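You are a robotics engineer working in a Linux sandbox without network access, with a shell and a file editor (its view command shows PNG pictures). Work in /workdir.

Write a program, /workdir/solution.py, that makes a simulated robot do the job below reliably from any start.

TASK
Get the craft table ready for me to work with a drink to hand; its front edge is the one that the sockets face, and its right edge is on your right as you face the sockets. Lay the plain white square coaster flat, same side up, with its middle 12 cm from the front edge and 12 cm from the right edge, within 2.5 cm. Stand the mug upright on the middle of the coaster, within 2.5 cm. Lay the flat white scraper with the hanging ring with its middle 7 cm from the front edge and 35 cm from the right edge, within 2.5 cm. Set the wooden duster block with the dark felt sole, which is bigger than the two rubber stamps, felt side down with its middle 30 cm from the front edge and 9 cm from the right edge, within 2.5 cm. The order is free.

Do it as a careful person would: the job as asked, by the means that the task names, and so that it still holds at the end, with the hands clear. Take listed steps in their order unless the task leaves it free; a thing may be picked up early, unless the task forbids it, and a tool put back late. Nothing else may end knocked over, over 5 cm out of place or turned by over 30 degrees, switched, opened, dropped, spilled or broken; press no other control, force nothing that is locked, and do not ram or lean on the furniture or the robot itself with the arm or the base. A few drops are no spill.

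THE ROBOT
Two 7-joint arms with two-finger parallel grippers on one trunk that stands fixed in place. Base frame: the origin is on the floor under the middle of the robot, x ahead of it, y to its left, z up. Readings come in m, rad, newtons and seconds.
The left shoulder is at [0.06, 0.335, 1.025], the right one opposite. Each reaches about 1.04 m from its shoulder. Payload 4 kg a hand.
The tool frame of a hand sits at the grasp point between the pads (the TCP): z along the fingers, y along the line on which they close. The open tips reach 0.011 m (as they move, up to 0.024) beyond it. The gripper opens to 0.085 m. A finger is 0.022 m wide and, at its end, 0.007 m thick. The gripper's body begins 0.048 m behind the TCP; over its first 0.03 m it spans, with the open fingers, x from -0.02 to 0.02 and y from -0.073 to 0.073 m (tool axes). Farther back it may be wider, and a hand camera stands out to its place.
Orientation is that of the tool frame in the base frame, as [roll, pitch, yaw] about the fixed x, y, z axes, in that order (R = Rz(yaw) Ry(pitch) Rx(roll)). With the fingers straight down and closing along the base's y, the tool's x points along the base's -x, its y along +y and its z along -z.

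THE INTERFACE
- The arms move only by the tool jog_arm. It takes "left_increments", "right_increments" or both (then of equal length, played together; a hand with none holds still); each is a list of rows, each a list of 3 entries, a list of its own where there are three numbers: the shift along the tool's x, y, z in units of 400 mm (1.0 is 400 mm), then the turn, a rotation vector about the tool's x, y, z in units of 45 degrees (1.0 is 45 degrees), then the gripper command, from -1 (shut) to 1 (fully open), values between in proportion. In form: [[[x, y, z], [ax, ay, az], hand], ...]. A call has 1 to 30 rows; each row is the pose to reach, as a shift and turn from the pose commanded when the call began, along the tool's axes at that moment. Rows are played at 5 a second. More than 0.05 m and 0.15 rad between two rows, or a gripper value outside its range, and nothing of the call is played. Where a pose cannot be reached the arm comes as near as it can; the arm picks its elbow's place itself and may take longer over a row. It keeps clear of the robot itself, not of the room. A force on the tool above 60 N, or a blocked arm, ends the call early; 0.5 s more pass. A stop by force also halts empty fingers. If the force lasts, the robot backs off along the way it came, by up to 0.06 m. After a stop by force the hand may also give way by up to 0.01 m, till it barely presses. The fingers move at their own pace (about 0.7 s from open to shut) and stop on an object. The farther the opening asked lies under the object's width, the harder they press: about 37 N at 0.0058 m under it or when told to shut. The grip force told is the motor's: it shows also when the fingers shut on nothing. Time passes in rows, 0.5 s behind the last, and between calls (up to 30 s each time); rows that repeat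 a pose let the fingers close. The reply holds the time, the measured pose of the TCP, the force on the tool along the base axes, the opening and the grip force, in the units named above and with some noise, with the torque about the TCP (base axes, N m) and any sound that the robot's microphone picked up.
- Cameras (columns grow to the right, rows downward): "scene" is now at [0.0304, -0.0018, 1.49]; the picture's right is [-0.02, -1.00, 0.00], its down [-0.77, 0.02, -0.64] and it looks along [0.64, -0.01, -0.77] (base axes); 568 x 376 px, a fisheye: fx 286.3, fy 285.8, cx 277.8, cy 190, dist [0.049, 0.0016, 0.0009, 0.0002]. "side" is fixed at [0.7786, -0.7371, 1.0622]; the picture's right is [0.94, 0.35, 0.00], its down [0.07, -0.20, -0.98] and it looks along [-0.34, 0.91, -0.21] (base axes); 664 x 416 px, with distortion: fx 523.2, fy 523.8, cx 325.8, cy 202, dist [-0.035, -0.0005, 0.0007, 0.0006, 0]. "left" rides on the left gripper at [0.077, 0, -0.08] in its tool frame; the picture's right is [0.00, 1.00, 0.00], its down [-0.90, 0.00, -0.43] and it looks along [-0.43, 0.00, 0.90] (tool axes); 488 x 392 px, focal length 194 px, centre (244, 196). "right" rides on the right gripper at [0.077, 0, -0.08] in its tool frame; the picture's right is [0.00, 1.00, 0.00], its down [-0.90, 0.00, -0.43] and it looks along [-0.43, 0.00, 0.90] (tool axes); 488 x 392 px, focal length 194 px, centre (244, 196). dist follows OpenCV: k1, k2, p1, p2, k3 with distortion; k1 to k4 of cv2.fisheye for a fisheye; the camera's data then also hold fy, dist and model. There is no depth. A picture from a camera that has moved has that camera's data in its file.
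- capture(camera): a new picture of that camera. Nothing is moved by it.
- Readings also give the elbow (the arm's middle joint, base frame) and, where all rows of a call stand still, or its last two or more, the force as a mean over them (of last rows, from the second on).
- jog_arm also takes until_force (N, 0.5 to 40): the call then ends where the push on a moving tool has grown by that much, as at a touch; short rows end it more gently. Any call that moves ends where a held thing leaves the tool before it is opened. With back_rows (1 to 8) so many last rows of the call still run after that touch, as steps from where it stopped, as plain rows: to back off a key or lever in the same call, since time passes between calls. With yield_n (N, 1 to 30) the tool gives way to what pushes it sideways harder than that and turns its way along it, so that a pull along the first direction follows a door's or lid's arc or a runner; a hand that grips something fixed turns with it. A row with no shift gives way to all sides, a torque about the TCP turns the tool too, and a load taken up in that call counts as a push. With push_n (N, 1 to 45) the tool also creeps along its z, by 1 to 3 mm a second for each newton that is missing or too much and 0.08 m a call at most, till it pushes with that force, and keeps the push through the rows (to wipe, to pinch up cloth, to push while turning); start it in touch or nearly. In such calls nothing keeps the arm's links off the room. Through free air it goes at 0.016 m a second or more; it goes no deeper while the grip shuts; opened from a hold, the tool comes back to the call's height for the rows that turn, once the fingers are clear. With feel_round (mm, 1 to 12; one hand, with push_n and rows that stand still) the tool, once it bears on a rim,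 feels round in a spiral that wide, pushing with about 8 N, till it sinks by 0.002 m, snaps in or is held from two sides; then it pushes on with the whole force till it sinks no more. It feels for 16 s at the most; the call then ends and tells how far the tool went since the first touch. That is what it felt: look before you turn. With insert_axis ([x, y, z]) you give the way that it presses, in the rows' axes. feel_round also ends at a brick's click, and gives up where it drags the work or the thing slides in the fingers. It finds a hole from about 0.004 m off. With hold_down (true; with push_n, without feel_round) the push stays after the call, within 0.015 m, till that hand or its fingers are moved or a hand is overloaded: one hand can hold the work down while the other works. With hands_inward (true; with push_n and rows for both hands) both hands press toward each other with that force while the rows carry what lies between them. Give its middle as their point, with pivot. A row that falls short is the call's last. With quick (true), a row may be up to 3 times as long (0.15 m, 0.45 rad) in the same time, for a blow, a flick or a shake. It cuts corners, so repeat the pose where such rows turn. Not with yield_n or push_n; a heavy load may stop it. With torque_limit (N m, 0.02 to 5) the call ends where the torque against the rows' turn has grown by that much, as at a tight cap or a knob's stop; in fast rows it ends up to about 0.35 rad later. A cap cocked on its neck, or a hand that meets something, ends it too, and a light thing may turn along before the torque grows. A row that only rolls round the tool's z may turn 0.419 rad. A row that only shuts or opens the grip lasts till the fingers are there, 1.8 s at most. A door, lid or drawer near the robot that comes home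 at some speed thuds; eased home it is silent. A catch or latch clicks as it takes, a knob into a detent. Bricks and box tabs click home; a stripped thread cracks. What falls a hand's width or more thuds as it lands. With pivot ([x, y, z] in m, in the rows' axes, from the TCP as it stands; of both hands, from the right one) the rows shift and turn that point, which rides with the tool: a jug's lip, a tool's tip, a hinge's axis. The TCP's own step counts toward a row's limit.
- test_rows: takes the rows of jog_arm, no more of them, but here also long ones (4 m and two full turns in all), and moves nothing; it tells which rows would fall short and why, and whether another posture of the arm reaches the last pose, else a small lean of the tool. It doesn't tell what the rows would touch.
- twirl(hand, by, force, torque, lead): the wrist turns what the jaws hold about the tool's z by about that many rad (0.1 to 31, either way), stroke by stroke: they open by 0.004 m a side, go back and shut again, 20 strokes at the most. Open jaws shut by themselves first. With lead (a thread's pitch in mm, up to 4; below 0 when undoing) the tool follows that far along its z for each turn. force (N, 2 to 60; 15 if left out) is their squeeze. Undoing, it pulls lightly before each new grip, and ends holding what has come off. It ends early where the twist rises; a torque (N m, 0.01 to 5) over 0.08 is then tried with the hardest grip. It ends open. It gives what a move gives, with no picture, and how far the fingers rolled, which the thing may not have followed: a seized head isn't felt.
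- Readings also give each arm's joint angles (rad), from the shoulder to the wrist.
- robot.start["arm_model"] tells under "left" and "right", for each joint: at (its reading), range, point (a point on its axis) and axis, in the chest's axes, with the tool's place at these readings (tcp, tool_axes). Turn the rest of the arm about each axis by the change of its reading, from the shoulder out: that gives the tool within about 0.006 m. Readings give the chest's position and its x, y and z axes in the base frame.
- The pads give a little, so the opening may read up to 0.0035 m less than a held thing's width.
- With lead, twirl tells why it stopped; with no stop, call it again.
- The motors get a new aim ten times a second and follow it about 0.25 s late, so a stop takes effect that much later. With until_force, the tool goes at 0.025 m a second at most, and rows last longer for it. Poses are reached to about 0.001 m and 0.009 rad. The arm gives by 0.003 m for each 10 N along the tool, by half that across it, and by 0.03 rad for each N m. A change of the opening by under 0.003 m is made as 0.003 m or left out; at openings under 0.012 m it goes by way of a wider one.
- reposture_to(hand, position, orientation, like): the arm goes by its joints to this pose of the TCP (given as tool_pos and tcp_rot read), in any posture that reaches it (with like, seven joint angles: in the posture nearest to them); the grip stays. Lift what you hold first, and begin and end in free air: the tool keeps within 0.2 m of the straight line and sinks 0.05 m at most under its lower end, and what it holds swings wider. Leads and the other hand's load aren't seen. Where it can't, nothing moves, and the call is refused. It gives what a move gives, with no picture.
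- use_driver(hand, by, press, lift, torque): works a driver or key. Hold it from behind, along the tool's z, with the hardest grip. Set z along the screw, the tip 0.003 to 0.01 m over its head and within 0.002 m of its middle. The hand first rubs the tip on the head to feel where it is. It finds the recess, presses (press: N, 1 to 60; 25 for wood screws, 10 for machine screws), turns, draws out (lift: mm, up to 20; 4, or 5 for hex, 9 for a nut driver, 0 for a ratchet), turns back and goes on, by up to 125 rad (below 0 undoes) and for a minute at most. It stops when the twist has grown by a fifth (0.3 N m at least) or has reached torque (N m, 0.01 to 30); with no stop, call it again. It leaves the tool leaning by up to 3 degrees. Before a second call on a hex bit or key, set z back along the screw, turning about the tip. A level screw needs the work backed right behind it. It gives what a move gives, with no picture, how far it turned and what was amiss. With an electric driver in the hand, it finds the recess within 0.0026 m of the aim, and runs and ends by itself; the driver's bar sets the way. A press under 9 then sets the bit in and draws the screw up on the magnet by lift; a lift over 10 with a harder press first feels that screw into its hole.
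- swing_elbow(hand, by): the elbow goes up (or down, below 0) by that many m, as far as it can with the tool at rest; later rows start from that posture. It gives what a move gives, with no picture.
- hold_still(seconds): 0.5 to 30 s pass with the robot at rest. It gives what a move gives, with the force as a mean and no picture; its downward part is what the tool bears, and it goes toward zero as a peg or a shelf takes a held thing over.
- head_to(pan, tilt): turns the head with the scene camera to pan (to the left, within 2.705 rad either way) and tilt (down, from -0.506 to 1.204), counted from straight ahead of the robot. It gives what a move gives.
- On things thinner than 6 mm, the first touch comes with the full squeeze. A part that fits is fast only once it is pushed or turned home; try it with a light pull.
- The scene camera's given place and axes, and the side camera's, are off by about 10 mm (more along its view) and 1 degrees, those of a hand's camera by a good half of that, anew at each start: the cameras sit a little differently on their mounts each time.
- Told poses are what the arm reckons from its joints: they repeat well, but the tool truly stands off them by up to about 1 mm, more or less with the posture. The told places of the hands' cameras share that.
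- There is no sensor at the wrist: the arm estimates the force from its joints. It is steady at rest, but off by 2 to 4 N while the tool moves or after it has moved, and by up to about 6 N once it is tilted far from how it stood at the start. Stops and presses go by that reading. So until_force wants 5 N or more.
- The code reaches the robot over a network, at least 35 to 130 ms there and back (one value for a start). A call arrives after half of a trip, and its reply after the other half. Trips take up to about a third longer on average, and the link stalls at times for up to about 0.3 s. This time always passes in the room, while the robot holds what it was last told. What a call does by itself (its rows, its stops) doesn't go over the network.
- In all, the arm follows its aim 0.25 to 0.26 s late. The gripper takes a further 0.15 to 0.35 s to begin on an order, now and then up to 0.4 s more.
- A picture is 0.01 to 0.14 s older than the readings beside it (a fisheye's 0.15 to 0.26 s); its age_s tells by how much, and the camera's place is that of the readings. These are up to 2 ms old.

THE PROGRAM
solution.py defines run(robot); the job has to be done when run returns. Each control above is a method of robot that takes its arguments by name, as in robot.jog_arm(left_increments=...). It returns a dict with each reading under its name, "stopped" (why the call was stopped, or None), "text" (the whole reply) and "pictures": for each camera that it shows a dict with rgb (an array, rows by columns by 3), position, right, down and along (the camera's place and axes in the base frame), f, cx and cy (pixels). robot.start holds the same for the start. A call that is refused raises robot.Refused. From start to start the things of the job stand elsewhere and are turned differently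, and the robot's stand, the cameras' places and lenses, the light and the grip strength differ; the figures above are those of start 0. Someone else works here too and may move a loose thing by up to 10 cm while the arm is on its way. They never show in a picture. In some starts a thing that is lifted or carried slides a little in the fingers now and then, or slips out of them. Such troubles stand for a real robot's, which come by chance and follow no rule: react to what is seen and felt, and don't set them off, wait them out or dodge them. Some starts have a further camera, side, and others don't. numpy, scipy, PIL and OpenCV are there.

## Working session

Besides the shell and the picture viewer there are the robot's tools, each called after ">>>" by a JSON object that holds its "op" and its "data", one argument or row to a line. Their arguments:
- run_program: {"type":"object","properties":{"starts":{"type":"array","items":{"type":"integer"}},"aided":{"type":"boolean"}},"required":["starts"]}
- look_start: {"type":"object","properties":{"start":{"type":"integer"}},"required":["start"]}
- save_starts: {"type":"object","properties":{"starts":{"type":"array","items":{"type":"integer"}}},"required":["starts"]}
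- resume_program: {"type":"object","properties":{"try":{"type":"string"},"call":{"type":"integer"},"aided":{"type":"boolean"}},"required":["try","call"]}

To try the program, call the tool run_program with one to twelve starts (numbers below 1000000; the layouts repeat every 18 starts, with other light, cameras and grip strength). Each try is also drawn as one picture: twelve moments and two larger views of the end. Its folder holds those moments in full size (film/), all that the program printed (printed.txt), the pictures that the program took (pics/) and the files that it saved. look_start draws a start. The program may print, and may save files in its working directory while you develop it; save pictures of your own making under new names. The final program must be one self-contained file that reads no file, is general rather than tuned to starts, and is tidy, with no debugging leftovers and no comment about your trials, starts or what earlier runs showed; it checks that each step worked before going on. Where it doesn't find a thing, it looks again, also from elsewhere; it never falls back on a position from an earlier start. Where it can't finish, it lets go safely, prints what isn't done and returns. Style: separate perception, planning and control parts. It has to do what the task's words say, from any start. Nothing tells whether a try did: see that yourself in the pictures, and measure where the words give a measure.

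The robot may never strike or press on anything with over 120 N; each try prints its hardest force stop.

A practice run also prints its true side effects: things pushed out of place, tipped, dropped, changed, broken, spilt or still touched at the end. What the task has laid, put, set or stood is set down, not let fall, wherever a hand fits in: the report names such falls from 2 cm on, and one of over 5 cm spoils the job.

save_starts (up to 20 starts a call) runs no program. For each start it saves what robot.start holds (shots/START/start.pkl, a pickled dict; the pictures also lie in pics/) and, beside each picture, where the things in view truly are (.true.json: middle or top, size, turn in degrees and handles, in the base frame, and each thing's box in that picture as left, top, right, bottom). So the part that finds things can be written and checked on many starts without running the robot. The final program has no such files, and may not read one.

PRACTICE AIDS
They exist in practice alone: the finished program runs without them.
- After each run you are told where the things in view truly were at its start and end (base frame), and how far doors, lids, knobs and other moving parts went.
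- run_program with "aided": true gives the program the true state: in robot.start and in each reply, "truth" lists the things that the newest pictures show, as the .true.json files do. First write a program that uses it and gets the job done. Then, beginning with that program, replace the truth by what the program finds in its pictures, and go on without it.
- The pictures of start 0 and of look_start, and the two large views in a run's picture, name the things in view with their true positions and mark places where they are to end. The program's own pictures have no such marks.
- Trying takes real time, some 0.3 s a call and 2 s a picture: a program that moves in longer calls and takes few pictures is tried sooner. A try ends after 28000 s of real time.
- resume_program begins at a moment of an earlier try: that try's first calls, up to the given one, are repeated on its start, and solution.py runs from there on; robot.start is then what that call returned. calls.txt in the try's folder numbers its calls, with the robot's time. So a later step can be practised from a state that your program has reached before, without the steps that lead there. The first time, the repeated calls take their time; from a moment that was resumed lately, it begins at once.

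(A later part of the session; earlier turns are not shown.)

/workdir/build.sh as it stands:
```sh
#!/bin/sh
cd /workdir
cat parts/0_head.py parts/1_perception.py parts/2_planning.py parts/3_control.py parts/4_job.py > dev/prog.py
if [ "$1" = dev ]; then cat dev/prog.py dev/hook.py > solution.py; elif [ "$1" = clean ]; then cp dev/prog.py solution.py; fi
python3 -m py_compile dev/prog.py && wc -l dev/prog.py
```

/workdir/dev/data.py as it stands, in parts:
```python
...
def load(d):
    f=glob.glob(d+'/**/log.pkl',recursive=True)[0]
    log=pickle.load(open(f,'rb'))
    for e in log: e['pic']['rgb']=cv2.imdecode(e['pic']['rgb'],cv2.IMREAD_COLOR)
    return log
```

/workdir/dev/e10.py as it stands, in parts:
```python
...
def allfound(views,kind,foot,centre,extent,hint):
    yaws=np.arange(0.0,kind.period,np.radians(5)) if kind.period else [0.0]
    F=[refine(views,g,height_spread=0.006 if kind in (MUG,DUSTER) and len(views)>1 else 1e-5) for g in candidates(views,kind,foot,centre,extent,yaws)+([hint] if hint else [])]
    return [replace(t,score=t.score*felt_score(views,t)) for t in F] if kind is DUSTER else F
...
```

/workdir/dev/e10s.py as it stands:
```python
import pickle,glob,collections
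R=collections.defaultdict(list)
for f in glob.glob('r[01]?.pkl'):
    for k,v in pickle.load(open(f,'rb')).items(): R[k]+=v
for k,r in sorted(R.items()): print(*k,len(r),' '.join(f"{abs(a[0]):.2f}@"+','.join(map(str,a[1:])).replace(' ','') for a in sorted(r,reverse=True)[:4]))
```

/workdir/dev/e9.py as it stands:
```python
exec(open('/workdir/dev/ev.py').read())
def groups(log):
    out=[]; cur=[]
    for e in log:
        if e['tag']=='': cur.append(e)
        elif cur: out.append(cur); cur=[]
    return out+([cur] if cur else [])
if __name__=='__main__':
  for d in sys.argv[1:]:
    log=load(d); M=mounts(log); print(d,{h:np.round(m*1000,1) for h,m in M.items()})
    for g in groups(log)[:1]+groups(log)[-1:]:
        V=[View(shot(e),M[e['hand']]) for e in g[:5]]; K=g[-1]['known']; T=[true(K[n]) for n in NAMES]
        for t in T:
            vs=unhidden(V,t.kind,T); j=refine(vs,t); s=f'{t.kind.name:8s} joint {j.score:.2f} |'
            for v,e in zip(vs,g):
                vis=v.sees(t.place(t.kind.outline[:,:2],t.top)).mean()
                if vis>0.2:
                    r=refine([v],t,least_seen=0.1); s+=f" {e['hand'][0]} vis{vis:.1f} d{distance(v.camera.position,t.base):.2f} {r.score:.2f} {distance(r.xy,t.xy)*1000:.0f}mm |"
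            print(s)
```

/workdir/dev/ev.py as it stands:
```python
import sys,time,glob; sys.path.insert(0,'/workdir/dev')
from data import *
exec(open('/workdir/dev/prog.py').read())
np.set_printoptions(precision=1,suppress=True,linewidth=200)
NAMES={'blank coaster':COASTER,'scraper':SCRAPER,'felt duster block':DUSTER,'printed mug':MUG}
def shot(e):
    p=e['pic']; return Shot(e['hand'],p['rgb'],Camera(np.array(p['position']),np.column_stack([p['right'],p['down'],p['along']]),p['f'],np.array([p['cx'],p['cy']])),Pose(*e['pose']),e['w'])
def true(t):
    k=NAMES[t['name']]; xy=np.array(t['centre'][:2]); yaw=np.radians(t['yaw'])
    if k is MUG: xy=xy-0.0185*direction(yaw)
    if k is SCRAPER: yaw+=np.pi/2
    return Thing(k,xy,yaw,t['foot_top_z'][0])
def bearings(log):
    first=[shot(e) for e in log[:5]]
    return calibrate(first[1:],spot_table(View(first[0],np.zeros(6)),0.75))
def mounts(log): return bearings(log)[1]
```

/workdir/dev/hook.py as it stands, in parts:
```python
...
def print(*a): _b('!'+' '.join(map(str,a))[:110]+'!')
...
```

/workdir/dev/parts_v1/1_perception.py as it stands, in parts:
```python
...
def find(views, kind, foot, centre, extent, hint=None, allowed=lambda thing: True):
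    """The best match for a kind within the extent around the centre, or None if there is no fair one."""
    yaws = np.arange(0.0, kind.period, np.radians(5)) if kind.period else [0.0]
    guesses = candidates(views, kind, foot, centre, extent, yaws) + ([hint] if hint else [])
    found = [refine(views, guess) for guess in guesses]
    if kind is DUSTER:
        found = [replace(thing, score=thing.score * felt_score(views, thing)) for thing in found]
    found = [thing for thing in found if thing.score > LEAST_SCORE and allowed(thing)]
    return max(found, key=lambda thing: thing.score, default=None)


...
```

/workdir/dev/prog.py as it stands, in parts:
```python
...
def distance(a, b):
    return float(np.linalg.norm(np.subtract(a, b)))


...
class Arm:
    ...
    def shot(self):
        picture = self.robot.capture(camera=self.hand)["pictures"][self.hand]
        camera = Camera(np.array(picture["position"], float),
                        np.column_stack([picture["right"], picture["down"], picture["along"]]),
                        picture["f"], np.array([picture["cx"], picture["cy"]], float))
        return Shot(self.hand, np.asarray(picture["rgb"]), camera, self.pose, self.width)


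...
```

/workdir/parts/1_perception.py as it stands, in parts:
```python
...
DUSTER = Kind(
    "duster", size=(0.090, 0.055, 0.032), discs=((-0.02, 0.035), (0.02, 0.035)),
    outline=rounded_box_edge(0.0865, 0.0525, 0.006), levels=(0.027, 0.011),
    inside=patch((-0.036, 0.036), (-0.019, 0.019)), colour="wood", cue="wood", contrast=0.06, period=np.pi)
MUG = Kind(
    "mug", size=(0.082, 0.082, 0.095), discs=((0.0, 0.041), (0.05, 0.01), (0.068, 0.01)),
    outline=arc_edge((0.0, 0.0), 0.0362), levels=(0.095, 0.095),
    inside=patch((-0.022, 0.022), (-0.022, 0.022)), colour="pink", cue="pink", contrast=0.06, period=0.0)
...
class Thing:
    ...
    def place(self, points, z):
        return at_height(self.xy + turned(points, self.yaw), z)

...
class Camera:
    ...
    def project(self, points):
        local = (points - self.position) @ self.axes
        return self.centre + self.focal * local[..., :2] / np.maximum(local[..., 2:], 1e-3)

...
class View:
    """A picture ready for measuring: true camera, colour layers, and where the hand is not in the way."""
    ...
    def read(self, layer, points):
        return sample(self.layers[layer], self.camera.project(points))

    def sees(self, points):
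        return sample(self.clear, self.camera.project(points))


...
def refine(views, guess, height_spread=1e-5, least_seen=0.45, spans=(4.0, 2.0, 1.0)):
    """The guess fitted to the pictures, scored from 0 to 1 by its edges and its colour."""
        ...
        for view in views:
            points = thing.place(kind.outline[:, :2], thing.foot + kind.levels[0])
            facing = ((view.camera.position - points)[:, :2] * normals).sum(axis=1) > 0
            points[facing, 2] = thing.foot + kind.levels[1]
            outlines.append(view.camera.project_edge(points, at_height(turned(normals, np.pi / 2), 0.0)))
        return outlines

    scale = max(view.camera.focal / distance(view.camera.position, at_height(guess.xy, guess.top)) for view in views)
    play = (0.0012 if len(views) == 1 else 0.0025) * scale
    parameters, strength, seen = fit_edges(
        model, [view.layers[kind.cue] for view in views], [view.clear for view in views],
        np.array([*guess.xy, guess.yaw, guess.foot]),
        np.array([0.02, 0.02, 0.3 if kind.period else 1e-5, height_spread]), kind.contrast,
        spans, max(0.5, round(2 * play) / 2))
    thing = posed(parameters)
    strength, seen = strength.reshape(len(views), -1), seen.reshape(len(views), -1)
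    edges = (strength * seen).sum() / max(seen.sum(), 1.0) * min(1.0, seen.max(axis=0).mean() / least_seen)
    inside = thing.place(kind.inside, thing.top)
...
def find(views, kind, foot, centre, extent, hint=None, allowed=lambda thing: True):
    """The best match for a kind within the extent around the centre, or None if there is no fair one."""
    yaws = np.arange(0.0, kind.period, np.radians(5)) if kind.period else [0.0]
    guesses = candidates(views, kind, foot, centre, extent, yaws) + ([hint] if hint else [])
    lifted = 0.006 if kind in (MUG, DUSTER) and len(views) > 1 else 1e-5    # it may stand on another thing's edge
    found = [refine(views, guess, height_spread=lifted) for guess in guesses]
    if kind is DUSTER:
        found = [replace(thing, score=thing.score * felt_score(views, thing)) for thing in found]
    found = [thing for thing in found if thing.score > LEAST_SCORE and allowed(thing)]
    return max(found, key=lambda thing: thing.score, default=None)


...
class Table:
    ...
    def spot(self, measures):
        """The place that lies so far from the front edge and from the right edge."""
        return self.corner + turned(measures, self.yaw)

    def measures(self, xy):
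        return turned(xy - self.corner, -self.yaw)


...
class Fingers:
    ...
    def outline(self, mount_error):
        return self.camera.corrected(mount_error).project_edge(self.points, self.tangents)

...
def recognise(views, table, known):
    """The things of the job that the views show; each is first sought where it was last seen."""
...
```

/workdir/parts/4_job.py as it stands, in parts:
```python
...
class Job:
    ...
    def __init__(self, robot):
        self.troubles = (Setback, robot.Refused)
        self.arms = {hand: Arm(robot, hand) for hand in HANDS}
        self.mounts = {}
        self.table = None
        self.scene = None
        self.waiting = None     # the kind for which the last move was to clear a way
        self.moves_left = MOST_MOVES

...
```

```bash
cd /workdir; python3 - <<'E'
def sub(f,a,b):
    s=open(f).read(); assert s.count(a)==1,(f,a,s.count(a)); open(f,'w').write(s.replace(a,b))
sub('parts/1_perception.py','''    lifted = 0.006 if kind in (MUG, DUSTER) and len(views) > 1 else 1e-5    # it may stand on another thing's edge
    found = [refine(views, guess, height_spread=lifted) for guess in guesses]
''','''    found = [refine(views, guess) for guess in guesses]
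''')
sub('parts/1_perception.py','''(0.0012 if len(views) == 1 else 0.0025) * scale
''','''scale * (0.0012 if len(views) == 1 else max(0.0025, 0.05 * kind.size[2]))    # views differ more on tall things
''')
sub('dev/e10.py',',height_spread=0.006 if kind in (MUG,DUSTER) and len(views)>1 else 1e-5)',')')
E
./build.sh dev; cd dev; rm -f r[01]?.pkl; (python3 e10.py ../runs/014_* ../runs/013_start5[4-8] & python3 e10.py ../runs/010_start{59,77} ../runs/012_* ../runs/013_start6[0-4]; wait); python3 e10s.py | cut -c1-230 | grep "mug\|duster"; sed -n '/^def snap_to_edges/,/^def candidates/p' ../parts/1_perception.py
```

```text
1362 dev/prog.py
later duster false 25 0.98@41,[33,80] 0.68@54,[33,72] 0.67@13,[30,61] 0.60@60,[31,54]
later duster true 25 0.76@13 0.94@41 0.95@41 0.95@3
later mug true 25 0.56@3 0.78@2 0.89@62 0.90@77
survey duster false 19 0.67@64,[31,61] 0.67@58,[31,61] 0.67@53,[31,61] 0.66@55,[31,61]
survey duster true 19 0.97@77 0.97@61 0.97@60 0.97@54
survey mug false 19 0.66@41,[33,110] 0.65@64,[33,109] 0.64@57,[34,110] 0.63@55,[34,110]
survey mug true 19 0.93@64 0.93@53 0.93@35 0.94@58
def snap_to_edges(layer, pixels, normals, span):
    """Offset along each normal to the steepest drop of the layer within the span, and that drop."""
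    offsets = np.arange(-span - 1.0, span + 1.1, 0.5)
    profile = sample(layer, pixels[:, None] + offsets[:, None] * normals[:, None], np.nan)
    drop = np.nan_to_num(profile[:, :-2] - profile[:, 2:])
    peak = 1 + drop[:, 1:-1].argmax(axis=1)
    before, best, after = (drop[np.arange(len(drop)), peak + k] for k in (-1, 0, 1))
    nudge = np.clip((after - before) / np.maximum(4 * best - 2 * before - 2 * after, 1e-6), -1, 1)
    return offsets[peak + 1] + 0.5 * nudge, np.maximum(best, 0.0)


def fit_edges(model, layers, clears, start, spread, contrast, spans, play=0.5):
    """Adjust parameters until the outline model(parameters) lies on the edges in the pictures.

    The model gives pixels and normals for each picture; spread is how far each parameter is expected
    to be off.  Returns the parameters, and for every outline point how well an edge within
    play pixels bears it out and whether it is in sight.
    """
    def snap(parameters, span):
        columns = []
        for (pixels, normals), layer, clear in zip(model(parameters), layers, clears):
            offset, drop = snap_to_edges(layer, pixels, normals, span)
            columns.append((pixels + offset[:, None] * normals, normals,
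                            drop / np.hypot(drop, contrast), sample(clear, pixels)))
        return [np.concatenate(column) for column in zip(*columns)]

    def misfit(steps, targets, normals, weights):
        pixels = np.vstack([pixels for pixels, _ in model(start + steps * spread)])
        return np.concatenate([weights * ((pixels - targets) * normals).sum(axis=1), steps])

    steps = np.zeros(len(start))
    for span in spans:
        targets, normals, strength, seen = snap(start + steps * spread, span)
        steps = least_squares(misfit, steps, args=(targets, normals, strength ** 2 * seen),
                              loss="soft_l1", f_scale=0.4, max_nfev=12).x
    _, _, strength, seen = snap(start + steps * spread, play)
    return start + steps * spread, strength, seen


def candidates(views, kind, foot, centre, extent, yaws, cell=0.002, count=4):
```

```bash
cd /workdir; python3 - <<'E'
def sub(f,a,b):
    s=open(f).read(); assert s.count(a)==1,(f,a,s.count(a)); open(f,'w').write(s.replace(a,b))
sub('parts/1_perception.py','''scale * (0.0012 if len(views) == 1 else max(0.0025, 0.05 * kind.size[2]))    # views differ more on tall things
''','''(0.0012 if len(views) == 1 else 0.0025) * scale
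''')
E
./build.sh dev; cd dev; cat > f1.py <<'E'
__name__='x'; exec(open('/workdir/dev/e9.py').read())
log=load('../runs/012_start41'); G=groups(log); T,M=bearings(log); ims=[]
for g in G[1:]:
    g=g[:5]; V=[View(shot(e),M[e['hand']]) for e in g]
    t=find(V,DUSTER,T.height,T.spot((0.32,0.8)),(0.1,0.1))
    if t:
        print(t.score,T.measures(t.xy),[round(float(v.sees(t.place(DUSTER.outline[:,:2],t.top)).mean()),2) for v in V])
        for e,v in zip(g,V):
            im=shot(e).rgb[...,::-1].copy(); P=v.camera.project(t.place(DUSTER.outline[:,:2],t.top))
            if v.sees(t.place(DUSTER.outline[:,:2],t.top)).mean()>0.1:
                for p in P: cv2.circle(im,tuple(p.round().astype(int)),0,(0,0,255),-1)
                ims.append(im)
cv2.imwrite('t.png',np.hstack(ims[:2]))
E
python3 f1.py
```

```text
1362 dev/prog.py
0.97847635 [0.3 0.8] [0.0, 0.0, 0.0, 0.0, 0.42]
0.6314804 [0.3 0.8] [0.0, 0.0, 0.0, 0.0, 0.27]
```

View /workdir/dev/t.png

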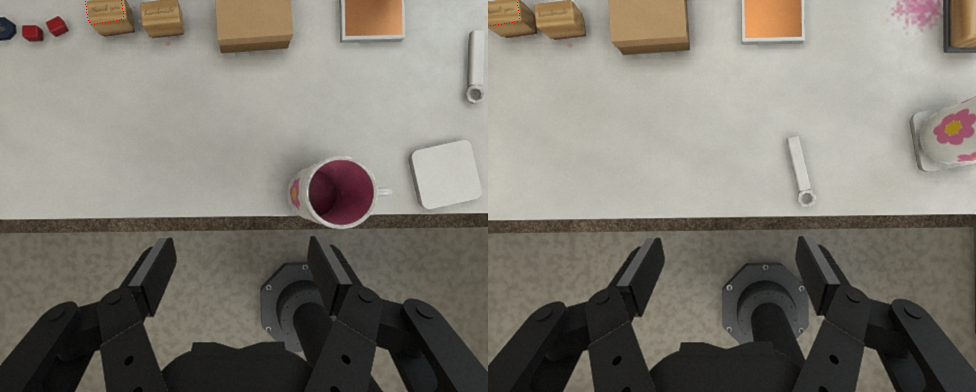

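```bash
cd /workdir; python3 - <<'E'
def sub(f,a,b):
    s=open(f).read(); assert s.count(a)==1,(f,a,s.count(a)); open(f,'w').write(s.replace(a,b))
sub('parts/1_perception.py','''    found = [refine(views, guess) for guess in guesses]
    if kind is DUSTER:''','''    options = {}
    if kind is MUG and len(views) > 1:
        options["height_spread"] = 0.006    # it may stand on the edge of something
    if kind is DUSTER and hint is None:
        options["least_seen"] = 0.9         # a part of it looks like a part of a stamp
    found = [refine(views, guess, **options) for guess in guesses]
    if kind is DUSTER:''')
E
./build.sh dev; cd dev; cat > f2.py <<'E'
__name__='x'; exec(open('/workdir/dev/e9.py').read())
for d in sys.argv[1:]:
    log=load(d); G=groups(log); T,M=bearings(log); V=[View(shot(e),M[e['hand']]) for e in G[0][:5]]
    F=recognise(V,T,{}); tr={true(log[4]['known'][n]).kind:true(log[4]['known'][n]) for n in NAMES if n in log[4]['known']}
    print(d[-7:],' '.join(f"{t.kind.name[0]}{t.score:.2f}/{distance(t.xy,tr[t.kind].xy)*1000:.0f}" for t in F),end=' | ',flush=True)
E
python3 f1.py 2>&1 | head -2 | cut -c1-80; python3 f2.py ../runs/013* > a.txt & python3 f2.py ../runs/012* ../runs/010_start{59,77} ../runs/009* > b.txt; wait; cat a.txt b.txt
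```

```text
1367 dev/prog.py
Traceback (most recent call last):
  File "/workdir/dev/f1.py", line 13, in <module>
start54 m0.99/1 d0.97/1 c0.97/1 s0.91/0 | start55 m0.99/2 d0.98/2 c0.98/2 s0.95/0 | start56 m0.95/1 d0.99/1 c0.97/1 s0.96/1 | start57 m0.97/1 d0.98/2 c0.97/1 s0.93/0 | start58 m0.94/0 d0.98/2 c0.97/3 s0.92/0 | start60 m0.98/2 d0.97/3 c0.98/2 s0.92/1 | start61 m0.99/1 d0.97/1 c0.98/1 s0.94/1 | start62 m0.99/2 d0.98/1 c0.99/0 s0.94/0 | start63 m0.99/1 d0.98/1 c0.98/0 s0.95/1 | start64 m0.93/1 d0.99/3 c0.97/2 s0.92/1 | start35 m0.94/1 d0.99/2 c0.97/2 s0.93/1 | start41 m0.95/4 d0.98/1 c0.98/1 s0.92/0 | start53 m0.93/0 d0.99/1 c0.98/1 s0.92/1 | start59 m0.98/1 d0.98/2 c0.98/1 s0.96/1 | start77 m0.99/1 d0.97/2 c0.98/1 s0.94/1 | start27 m0.98/1 d0.98/1 c0.98/2 s0.93/1 | start28 m0.95/1 d0.92/1 c0.96/1 s0.93/0 | start30 m0.99/1 d0.99/1 c0.97/1 s0.93/1 | start31 m0.97/1 d0.98/1 c0.98/2 s0.95/1 | start32 m0.93/1 d0.94/1 c0.97/2 s0.85/1 | start33 m0.99/1 d0.99/2 c0.97/1 s0.95/0 | start47 m0.99/1 d0.94/0 c0.98/1 s0.82/2 | start52 m0.99/1 d0.99/1 c0.97/1 s0.95/1 | 
```

```bash
cd /workdir; python3 - <<'E'
def sub(f,a,b):
    s=open(f).read(); assert s.count(a)==1,(f,a,s.count(a)); open(f,'w').write(s.replace(a,b))
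J='parts/4_job.py'
sub(J,'self.troubles = (Setback, robot.Refused)','self.troubles = (Setback, robot.Refused, ValueError)    # the last from a fit to a useless picture')
E
./build.sh clean; python3 -m pyflakes solution.py 2>&1 | head; awk 'length>120{print FILENAME": "FNR": "length}' solution.py; python3 - <<'E'
import ast,re,collections
src=open('/workdir/solution.py').read(); t=ast.parse(src)
names=set()
for n in ast.walk(t):
    if isinstance(n,(ast.FunctionDef,ast.ClassDef)): names.add(n.name)
    elif isinstance(n,ast.Name) and isinstance(n.ctx,ast.Store): names.add(n.id)
    elif isinstance(n,ast.alias): names.add(n.asname or n.name)
    elif isinstance(n,ast.arg): names.add(n.arg)
    elif isinstance(n,ast.Attribute) and isinstance(n.ctx,ast.Store): names.add(n.attr)
print([n for n in names if len(re.findall(r'\b'+re.escape(n)+r'\b',src))<2])
print(re.findall(r'.*\b(?:start \d|trial|run \d|debug|truth|open\(|pickle|imwrite).*',src))
print([i for i,l in enumerate(src.split('\n\n\n\n'))])
E
sed -n '/^def hand_spheres/,/^# ====/p' solution.py; sed -n '/^def find(/,/^@dataclass/p' solution.py
```

```text
1367 dev/prog.py
python3.13: No module named pyflakes
['run']
[]
[0]
def hand_spheres(opening):
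    """Centres (tool frame) and radii of spheres that stand for the fingers, the hand, its camera and the wrist."""
    side, tip = opening / 2, tip_reach(opening)
    finger = np.array([(0.0, side + 0.004, tip - 0.010, 0.011), (0.0, side + 0.007, tip - 0.030, 0.014),
                       (0.0, side + 0.014, tip - 0.052, 0.020), (0.0, 0.05, -0.07, 0.022)])
    body = np.array([(0.0, 0.0, -0.10, 0.045), (0.0, 0.0, -0.15, 0.047), (0.0, 0.0, -0.21, 0.052),
                     (0.0, 0.0, -0.29, 0.06), (0.045, 0.0, -0.11, 0.03), (0.077, 0.0, -0.09, 0.03)])
    spheres = np.vstack([finger, finger * [1, -1, 1, 1], body])
    return spheres[:, :3], spheres[:, 3]


# ======================================================================================
def find(views, kind, foot, centre, extent, hint=None, allowed=lambda thing: True):
    """The best match for a kind within the extent around the centre, or None if there is no fair one."""
    yaws = np.arange(0.0, kind.period, np.radians(5)) if kind.period else [0.0]
    guesses = candidates(views, kind, foot, centre, extent, yaws) + ([hint] if hint else [])
    options = {}
    if kind is MUG and len(views) > 1:
        options["height_spread"] = 0.006    # it may stand on the edge of something
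    if kind is DUSTER and hint is None:
        options["least_seen"] = 0.9         # a part of it looks like a part of a stamp
    found = [refine(views, guess, **options) for guess in guesses]
    if kind is DUSTER:
        found = [replace(thing, score=thing.score * felt_score(views, thing)) for thing in found]
    found = [thing for thing in found if thing.score > LEAST_SCORE and allowed(thing)]
    return max(found, key=lambda thing: thing.score, default=None)


@dataclass(frozen=True, eq=False)
```

>>> {"op": "run_program", "data": {
  "starts": [1008,1009,1010,1011,1012,1013,1014,1015,1016]
}}

```text
start 1008: the program ran to its end; ended at 215 s after 128 calls; force stops 0; side effects: none; picture: runs/015_start1008/film.png
truly, at the start (base frame, m): blank coaster middle [0.585, 0.335, 0.744], turned -8.0 degrees; craft table top top [0.87, 0.41, 0.74], turned -90.0 degrees; printed mug middle [0.533, 0.007, 0.787], turned -90.0 degrees; scraper middle [0.681, -0.122, 0.744], turned -93.0 degrees; felt duster block middle [0.765, -0.085, 0.756], turned -1.0 degrees
truly, at the end (base frame, m): blank coaster middle [0.57, -0.229, 0.744], turned -11.0 degrees; craft table top top [0.87, 0.41, 0.74], turned -90.0 degrees; printed mug middle [0.573, -0.239, 0.795], turned -85.0 degrees; scraper middle [0.52, -0.001, 0.744], turned -93.0 degrees; felt duster block middle [0.751, -0.261, 0.756], turned 0.0 degrees; sealing wax block middle [0.75, 0.585, 0.746], turned -90.0 degrees; sealing wax block middle [0.76, 0.545, 0.746], turned -65.0 degrees; rubber stamp middle [0.765, 0.45, 0.754], turned -83.0 degrees; powdered gift tag middle [0.76, 0.649, 0.743], turned -85.0 degrees
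truly, parts that move: embossing press crank turns from 0 (shut) to 1130 (open) degrees: 0 at the start, 0 to 0 on the way, 0 at the end; embossing press pressure knob turns from 0 (shut) to 120 (open) degrees: 0 at the start, 0 to 0 on the way, 0 at the end; embossing press pressure roller turns from 0 (shut) to 360 (open) degrees: 0 at the start, 0 to 0 on the way, 0 at the end; sealing wax pot power switch turns from -12 (shut) to 12 (open) degrees: -12 at the start, -12 to -12 on the way, -12 at the end; embossing heat tool power switch turns from -12 (shut) to 12 (open) degrees: -12 at the start, -12 to -12 on the way, -12 at the end; embossing press bed slides from 0 (shut) to 235 (open) mm: 0 at the start, 0 to 0 on the way, 0 at the end
The coaster, the mug, the scraper and the duster are in place.

start 1009: the program ran to its end; ended at 198 s after 116 calls; force stops 0; side effects: none; picture: runs/015_start1009/film.png
truly, at the start (base frame, m): blank coaster middle [0.602, 0.393, 0.744], turned 126.0 degrees; craft table top top [0.87, 0.36, 0.74], turned -90.0 degrees; printed mug middle [0.625, 0.007, 0.787], turned -90.0 degrees; scraper middle [0.681, -0.172, 0.744], turned -93.0 degrees; felt duster block middle [0.765, -0.135, 0.756], turned -1.0 degrees; kraft gift box middle [0.76, 0.18, 0.755], turned -87.0 degrees; rubber stamp middle [0.76, 0.32, 0.754], turned -84.0 degrees; embossing folder with copper foil middle [0.765, -0.01, 0.744], turned -90.0 degrees; rubber stamp middle [0.765, 0.4, 0.754], turned -83.0 degrees; open blue ink pad middle [0.88, 0.16, 0.747], turned -90.0 degrees
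truly, at the end (base frame, m): blank coaster middle [0.567, -0.28, 0.744], turned 64.0 degrees; craft table top top [0.87, 0.36, 0.74], turned -90.0 degrees; printed mug middle [0.57, -0.291, 0.795], turned -87.0 degrees; scraper middle [0.52, -0.052, 0.744], turned -93.0 degrees; felt duster block middle [0.757, -0.311, 0.756], turned 0.0 degrees; sealing wax block middle [0.75, 0.535, 0.746], turned -90.0 degrees; sealing wax block middle [0.76, 0.495, 0.746], turned -65.0 degrees; powdered gift tag middle [0.76, 0.599, 0.743], turned -85.0 degrees; backing disc middle [0.755, 0.67, 0.742], turned -90.0 degrees
truly, parts that move: embossing press crank turns from 0 (shut) to 1130 (open) degrees: 0 at the start, 0 to 0 on the way, 0 at the end; embossing press pressure knob turns from 0 (shut) to 120 (open) degrees: 0 at the start, 0 to 0 on the way, 0 at the end; embossing press bed slides from 0 (shut) to 235 (open) mm: 0 at the start, 0 to 0 on the way, 0 at the end; sealing wax pot power switch turns from -12 (shut) to 12 (open) degrees: -12 at the start, -12 to -12 on the way, -12 at the end; embossing heat tool power switch turns from -12 (shut) to 12 (open) degrees: -12 at the start, -12 to -12 on the way, -12 at the end
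The coaster, the mug, the scraper and the duster are in place.

start 1010: the program ran to its end; ended at 312 s after 190 calls; force stops 0; side effects: none; picture: runs/015_start1010/film.png
truly, at the start (base frame, m): blank coaster middle [0.522, 0.198, 0.744], turned 67.0 degrees; craft table top top [0.82, 0.36, 0.74], turned -90.0 degrees; printed mug middle [0.522, 0.051, 0.787], turned -90.0 degrees; scraper middle [0.631, -0.172, 0.744], turned -93.0 degrees; felt duster block middle [0.715, -0.135, 0.756], turned -1.0 degrees; kraft gift box middle [0.71, 0.18, 0.755], turned -87.0 degrees; embossing folder with copper foil middle [0.715, -0.01, 0.744], turned -90.0 degrees; rubber stamp middle [0.71, 0.32, 0.754], turned -84.0 degrees; open blue ink pad middle [0.83, 0.16, 0.747], turned -90.0 degrees; rubber stamp middle [0.715, 0.4, 0.754], turned -83.0 degrees; open red ink pad middle [0.83, 0.28, 0.747], turned -90.0 degrees; sealing wax pot power switch middle [0.916, 0.185, 0.762], turned to -12.0 degrees (shut -12.0, open 12.0); embossing press crank middle [0.878, -0.135, 0.863], turned to 0.0 degrees (shut 0.0, open 1130.0)
truly, at the end (base frame, m): blank coaster middle [0.521, -0.278, 0.744], turned 70.0 degrees; craft table top top [0.82, 0.36, 0.74], turned -90.0 degrees; printed mug middle [0.526, -0.283, 0.795], turned -78.0 degrees; scraper middle [0.468, -0.051, 0.744], turned -78.0 degrees; felt duster block middle [0.7, -0.308, 0.756], turned -1.0 degrees; sealing wax block middle [0.7, 0.535, 0.746], turned -90.0 degrees; sealing wax block middle [0.71, 0.495, 0.746], turned -65.0 degrees; powdered gift tag middle [0.71, 0.599, 0.743], turned -85.0 degrees; backing disc middle [0.705, 0.67, 0.742], turned -90.0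 degrees; rubber stamp middle [0.715, 0.4, 0.754], turned -83.0 degrees; wooden star topper middle [0.711, 0.737, 0.744], turned -70.0 degrees
truly, parts that move: sealing wax pot power switch turns from -12 (shut) to 12 (open) degrees: -12 at the start, -12 to -12 on the way, -12 at the end; embossing press crank turns from 0 (shut) to 1130 (open) degrees: 0 at the start, 0 to 0 on the way, 0 at the end; embossing press pressure knob turns from 0 (shut) to 120 (open) degrees: 0 at the start, 0 to 0 on the way, 0 at the end; embossing press roller yoke slides from 0 (shut) to 4 (open) mm: -0 at the start, -0 to -0 on the way, -0 at the end; embossing heat tool power switch turns from -12 (shut) to 12 (open) degrees: -12 at the start, -12 to -12 on the way, -12 at the end; embossing press pressure roller turns from 0 (shut) to 360 (open) degrees: 0 at the start, 0 to 0 on the way, 0 at the end; embossing press bed slides from 0 (shut) to 235 (open) mm: 0 at the start, 0 to 0 on the way, 0 at the end
Looking again: stopped in row 11 (right hand): the held thing left the tool; the commanded pose is now the measured one
The coaster, the mug, the scraper and the duster are in place.

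start 1011: the program ran to its end; ended at 195 s after 109 calls; force stops 0; side effects: none; picture: runs/015_start1011/film.png
truly, at the start (base frame, m): blank coaster middle [0.663, 0.481, 0.744], turned -103.0 degrees; craft table top top [0.87, 0.41, 0.74], turned -90.0 degrees; printed mug middle [0.674, 0.053, 0.787], turned -90.0 degrees; scraper middle [0.681, -0.122, 0.744], turned -93.0 degrees; felt duster block middle [0.765, -0.085, 0.756], turned -1.0 degrees; kraft gift box middle [0.76, 0.23, 0.755], turned -87.0 degrees; embossing folder with copper foil middle [0.765, 0.04, 0.744], turned -90.0 degrees; rubber stamp middle [0.76, 0.37, 0.754], turned -84.0 degrees; embossing press crank middle [0.928, -0.085, 0.863], turned to 0.0 degrees (shut 0.0, open 1130.0); rubber stamp middle [0.765, 0.45, 0.754], turned -83.0 degrees
truly, at the end (base frame, m): blank coaster middle [0.569, -0.231, 0.744], turned -91.0 degrees; craft table top top [0.87, 0.41, 0.74], turned -90.0 degrees; printed mug middle [0.569, -0.243, 0.795], turned -91.0 degrees; scraper middle [0.52, -0.001, 0.744], turned -93.0 degrees; felt duster block middle [0.752, -0.261, 0.756], turned 0.0 degrees; sealing wax block middle [0.76, 0.545, 0.746], turned -65.0 degrees; rubber stamp middle [0.765, 0.45, 0.754], turned -83.0 degrees; powdered gift tag middle [0.76, 0.649, 0.743], turned -85.0 degrees
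truly, parts that move: embossing press crank turns from 0 (shut) to 1130 (open) degrees: 0 at the start, 0 to 0 on the way, 0 at the end; embossing press roller yoke slides from 0 (shut) to 4 (open) mm: -0 at the start, -0 to -0 on the way, -0 at the end; embossing press pressure roller turns from 0 (shut) to 360 (open) degrees: 0 at the start, 0 to 0 on the way, 0 at the end; sealing wax pot power switch turns from -12 (shut) to 12 (open) degrees: -12 at the start, -12 to -12 on the way, -12 at the end; embossing heat tool power switch turns from -12 (shut) to 12 (open) degrees: -12 at the start, -12 to -12 on the way, -12 at the end; embossing press bed slides from 0 (shut) to 235 (open) mm: 0 at the start, 0 to 0 on the way, 0 at the end
The coaster, the mug, the scraper and the duster are in place.

start 1012: the program ran to its end; ended at 233 s after 128 calls; force stops 0; side effects: none; picture: runs/015_start1012/film.png
truly, at the start (base frame, m): blank coaster middle [0.581, 0.588, 0.744], turned -6.0 degrees; craft table top top [0.87, 0.51, 0.74], turned -90.0 degrees; printed mug middle [0.636, 0.266, 0.787], turned -90.0 degrees; scraper middle [0.681, -0.022, 0.744], turned -93.0 degrees; felt duster block middle [0.765, 0.015, 0.756], turned -1.0 degrees; rubber stamp middle [0.76, 0.47, 0.754], turned -84.0 degrees; kraft gift box middle [0.76, 0.33, 0.755], turned -87.0 degrees; rubber stamp middle [0.765, 0.55, 0.754], turned -83.0 degrees
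truly, at the end (base frame, m): blank coaster middle [0.567, -0.133, 0.744], turned -25.0 degrees; craft table top top [0.87, 0.51, 0.74], turned -90.0 degrees; printed mug middle [0.57, -0.145, 0.795], turned -85.0 degrees; scraper middle [0.521, 0.099, 0.744], turned -93.0 degrees; felt duster block middle [0.751, -0.161, 0.756], turned -1.0 degrees; rubber stamp middle [0.765, 0.55, 0.754], turned -83.0 degrees; rubber stamp middle [0.76, 0.47, 0.754], turned -84.0 degrees; sealing wax block middle [0.76, 0.645, 0.746], turned -65.0 degrees; sealing wax block middle [0.75, 0.685, 0.746], turned -90.0 degrees
truly, parts that move: embossing press crank turns from 0 (shut) to 1130 (open) degrees: 0 at the start, 0 to 0 on the way, 0 at the end; embossing press pressure knob turns from 0 (shut) to 120 (open) degrees: 0 at the start, 0 to 0 on the way, 0 at the end; embossing press roller yoke slides from 0 (shut) to 4 (open) mm: -0 at the start, -0 to -0 on the way, -0 at the end; embossing press pressure roller turns from 0 (shut) to 360 (open) degrees: 0 at the start, 0 to 0 on the way, 0 at the end; sealing wax pot power switch turns from -12 (shut) to 12 (open) degrees: -12 at the start, -12 to -12 on the way, -12 at the end; embossing heat tool power switch turns from -12 (shut) to 12 (open) degrees: -12 at the start, -12 to -12 on the way, -12 at the end; embossing press bed slides from 0 (shut) to 235 (open) mm: 0 at the start, 0 to 0 on the way, 0 at the end
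The coaster, the mug, the scraper and the duster are in place.

start 1013: the program ran to its end; ended at 233 s after 130 calls; force stops 0; side effects: none; picture: runs/015_start1013/film.png
truly, at the start (base frame, m): blank coaster middle [0.627, 0.408, 0.744], turned -88.0 degrees; craft table top top [0.97, 0.46, 0.74], turned -90.0 degrees; printed mug middle [0.585, 0.169, 0.787], turned -90.0 degrees; scraper middle [0.781, -0.072, 0.744], turned -93.0 degrees; felt duster block middle [0.865, -0.035, 0.756], turned -1.0 degrees; kraft gift box middle [0.86, 0.28, 0.755], turned -87.0 degrees; rubber stamp middle [0.86, 0.42, 0.754], turned -84.0 degrees; rubber stamp middle [0.865, 0.5, 0.754], turned -83.0 degrees
truly, at the end (base frame, m): blank coaster middle [0.67, -0.179, 0.744], turned -89.0 degrees; craft table top top [0.97, 0.46, 0.74], turned -90.0 degrees; printed mug middle [0.672, -0.191, 0.795], turned -89.0 degrees; scraper middle [0.622, 0.05, 0.744], turned -80.0 degrees; felt duster block middle [0.851, -0.211, 0.756], turned -1.0 degrees
truly, parts that move: embossing press crank turns from 0 (shut) to 1130 (open) degrees: 0 at the start, 0 to 0 on the way, 0 at the end; embossing press pressure knob turns from 0 (shut) to 120 (open) degrees: 0 at the start, 0 to 0 on the way, 0 at the end; embossing press bed slides from 0 (shut) to 235 (open) mm: 0 at the start, 0 to 0 on the way, 0 at the end; sealing wax pot power switch turns from -12 (shut) to 12 (open) degrees: -12 at the start, -12 to -12 on the way, -12 at the end; embossing heat tool power switch turns from -12 (shut) to 12 (open) degrees: -12 at the start, -12 to -12 on the way, -12 at the end
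The coaster, the mug, the scraper and the duster are in place.

start 1014: the program ran to its end; ended at 260 s after 144 calls; force stops 0; side effects: none; picture: runs/015_start1014/film.png
truly, at the start (base frame, m): blank coaster middle [0.68, 0.496, 0.744], turned 149.0 degrees; craft table top top [0.97, 0.41, 0.74], turned -90.0 degrees; printed mug middle [0.759, 0.23, 0.787], turned -90.0 degrees; scraper middle [0.781, -0.122, 0.744], turned -93.0 degrees; felt duster block middle [0.865, -0.085, 0.756], turned -1.0 degrees
truly, at the end (base frame, m): blank coaster middle [0.67, -0.23, 0.744], turned 105.0 degrees; craft table top top [0.97, 0.41, 0.74], turned -90.0 degrees; printed mug middle [0.661, -0.24, 0.795], turned -118.0 degrees; scraper middle [0.62, 0.0, 0.744], turned -89.0 degrees; felt duster block middle [0.851, -0.261, 0.756], turned -1.0 degrees
truly, parts that move: embossing press crank turns from 0 (shut) to 1130 (open) degrees: 0 at the start, 0 to 0 on the way, 0 at the end; embossing press pressure knob turns from 0 (shut) to 120 (open) degrees: 0 at the start, 0 to 0 on the way, 0 at the end; embossing press roller yoke slides from 0 (shut) to 4 (open) mm: -0 at the start, -0 to -0 on the way, -0 at the end; embossing press pressure roller turns from 0 (shut) to 360 (open) degrees: 0 at the start, 0 to 0 on the way, 0 at the end; sealing wax pot power switch turns from -12 (shut) to 12 (open) degrees: -12 at the start, -12 to -12 on the way, -12 at the end; embossing heat tool power switch turns from -12 (shut) to 12 (open) degrees: -12 at the start, -12 to -12 on the way, -12 at the end; embossing press bed slides from 0 (shut) to 235 (open) mm: 0 at the start, 0 to 0 on the way, 0 at the end
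Looking again: stopped in row 17 (right hand): the held thing left the tool; the commanded pose is now the measured one
The coaster, the mug, the scraper and the duster are in place.

start 1015: the program ran to its end; ended at 216 s after 127 calls; force stops 0; side effects: none; picture: runs/015_start1015/film.png
truly, at the start (base frame, m): blank coaster middle [0.641, 0.259, 0.744], turned 152.0 degrees; craft table top top [0.97, 0.31, 0.74], turned -90.0 degrees; printed mug middle [0.635, -0.05, 0.787], turned -90.0 degrees; scraper middle [0.781, -0.222, 0.744], turned -93.0 degrees; felt duster block middle [0.865, -0.185, 0.756], turned -1.0 degrees; kraft gift box middle [0.86, 0.13, 0.755], turned -87.0 degrees
truly, at the end (base frame, m): blank coaster middle [0.668, -0.333, 0.744], turned 159.0 degrees; craft table top top [0.97, 0.31, 0.74], turned -90.0 degrees; printed mug middle [0.668, -0.345, 0.795], turned -92.0 degrees; scraper middle [0.621, -0.101, 0.744], turned -93.0 degrees; felt duster block middle [0.851, -0.361, 0.756], turned 0.0 degrees
truly, parts that move: embossing press crank turns from 0 (shut) to 1130 (open) degrees: 0 at the start, 0 to 0 on the way, 0 at the end; embossing press pressure knob turns from 0 (shut) to 120 (open) degrees: 0 at the start, 0 to 0 on the way, 0 at the end; embossing press roller yoke slides from 0 (shut) to 4 (open) mm: -0 at the start, -0 to -0 on the way, -0 at the end; embossing press pressure roller turns from 0 (shut) to 360 (open) degrees: 0 at the start, 0 to 0 on the way, 0 at the end; sealing wax pot power switch turns from -12 (shut) to 12 (open) degrees: -12 at the start, -12 to -12 on the way, -12 at the end; embossing heat tool power switch turns from -12 (shut) to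 12 (open) degrees: -12 at the start, -12 to -12 on the way, -12 at the end; embossing press bed slides from 0 (shut) to 235 (open) mm: 0 at the start, 0 to 0 on the way, 0 at the end
The coaster, the mug, the scraper and the duster are in place.

start 1016: the program ran to its end; ended at 231 s after 128 calls; force stops 0; side effects: none; picture: runs/015_start1016/film.png
truly, at the start (base frame, m): blank coaster middle [0.457, 0.378, 0.744], turned 171.0 degrees; craft table top top [0.82, 0.36, 0.74], turned -90.0 degrees; printed mug middle [0.47, -0.056, 0.787], turned -90.0 degrees; scraper middle [0.631, -0.172, 0.744], turned -93.0 degrees; felt duster block middle [0.715, -0.135, 0.756], turned -1.0 degrees; kraft gift box middle [0.71, 0.18, 0.755], turned -87.0 degrees
truly, at the end (base frame, m): blank coaster middle [0.517, -0.281, 0.744], turned -174.0 degrees; craft table top top [0.82, 0.36, 0.74], turned -90.0 degrees; printed mug middle [0.519, -0.292, 0.795], turned -90.0 degrees; scraper middle [0.471, -0.049, 0.744], turned -94.0 degrees; felt duster block middle [0.7, -0.31, 0.756], turned -1.0 degrees; sealing wax block middle [0.7, 0.535, 0.746], turned -90.0 degrees; sealing wax block middle [0.71, 0.495, 0.746], turned -65.0 degrees; powdered gift tag middle [0.71, 0.599, 0.743], turned -85.0 degrees; rubber stamp middle [0.715, 0.4, 0.754], turned -83.0 degrees; wooden star topper middle [0.711, 0.737, 0.744], turned -70.0 degrees
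truly, parts that move: embossing press crank turns from 0 (shut) to 1130 (open) degrees: 0 at the start, 0 to 0 on the way, 0 at the end; embossing press pressure knob turns from 0 (shut) to 120 (open) degrees: 0 at the start, 0 to 0 on the way, 0 at the end; embossing press pressure roller turns from 0 (shut) to 360 (open) degrees: 0 at the start, 0 to 0 on the way, 0 at the end; sealing wax pot power switch turns from -12 (shut) to 12 (open) degrees: -12 at the start, -12 to -12 on the way, -12 at the end; embossing heat tool power switch turns from -12 (shut) to 12 (open) degrees: -12 at the start, -12 to -12 on the way, -12 at the end; embossing press bed slides from 0 (shut) to 235 (open) mm: 0 at the start, 0 to 0 on the way, 0 at the end
The coaster, the mug, the scraper and the duster are in place.
```

```bash
cd /workdir; ls; wc -l solution.py; md5sum solution.py; ls runs | tail -20
```

```text
build.sh
dev
parts
pics
runs
shots
solution.py
start0
1367 solution.py
546e7a195a95354951d1ac3af5c010cb  solution.py
013_start57
013_start58
013_start60
013_start61
013_start62
013_start63
013_start64
014_start1
014_start13
014_start2
014_start3
015_start1008
015_start1009
015_start1010
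015_start1011
015_start1012
015_start1013
015_start1014
015_start1015
015_start1016
```

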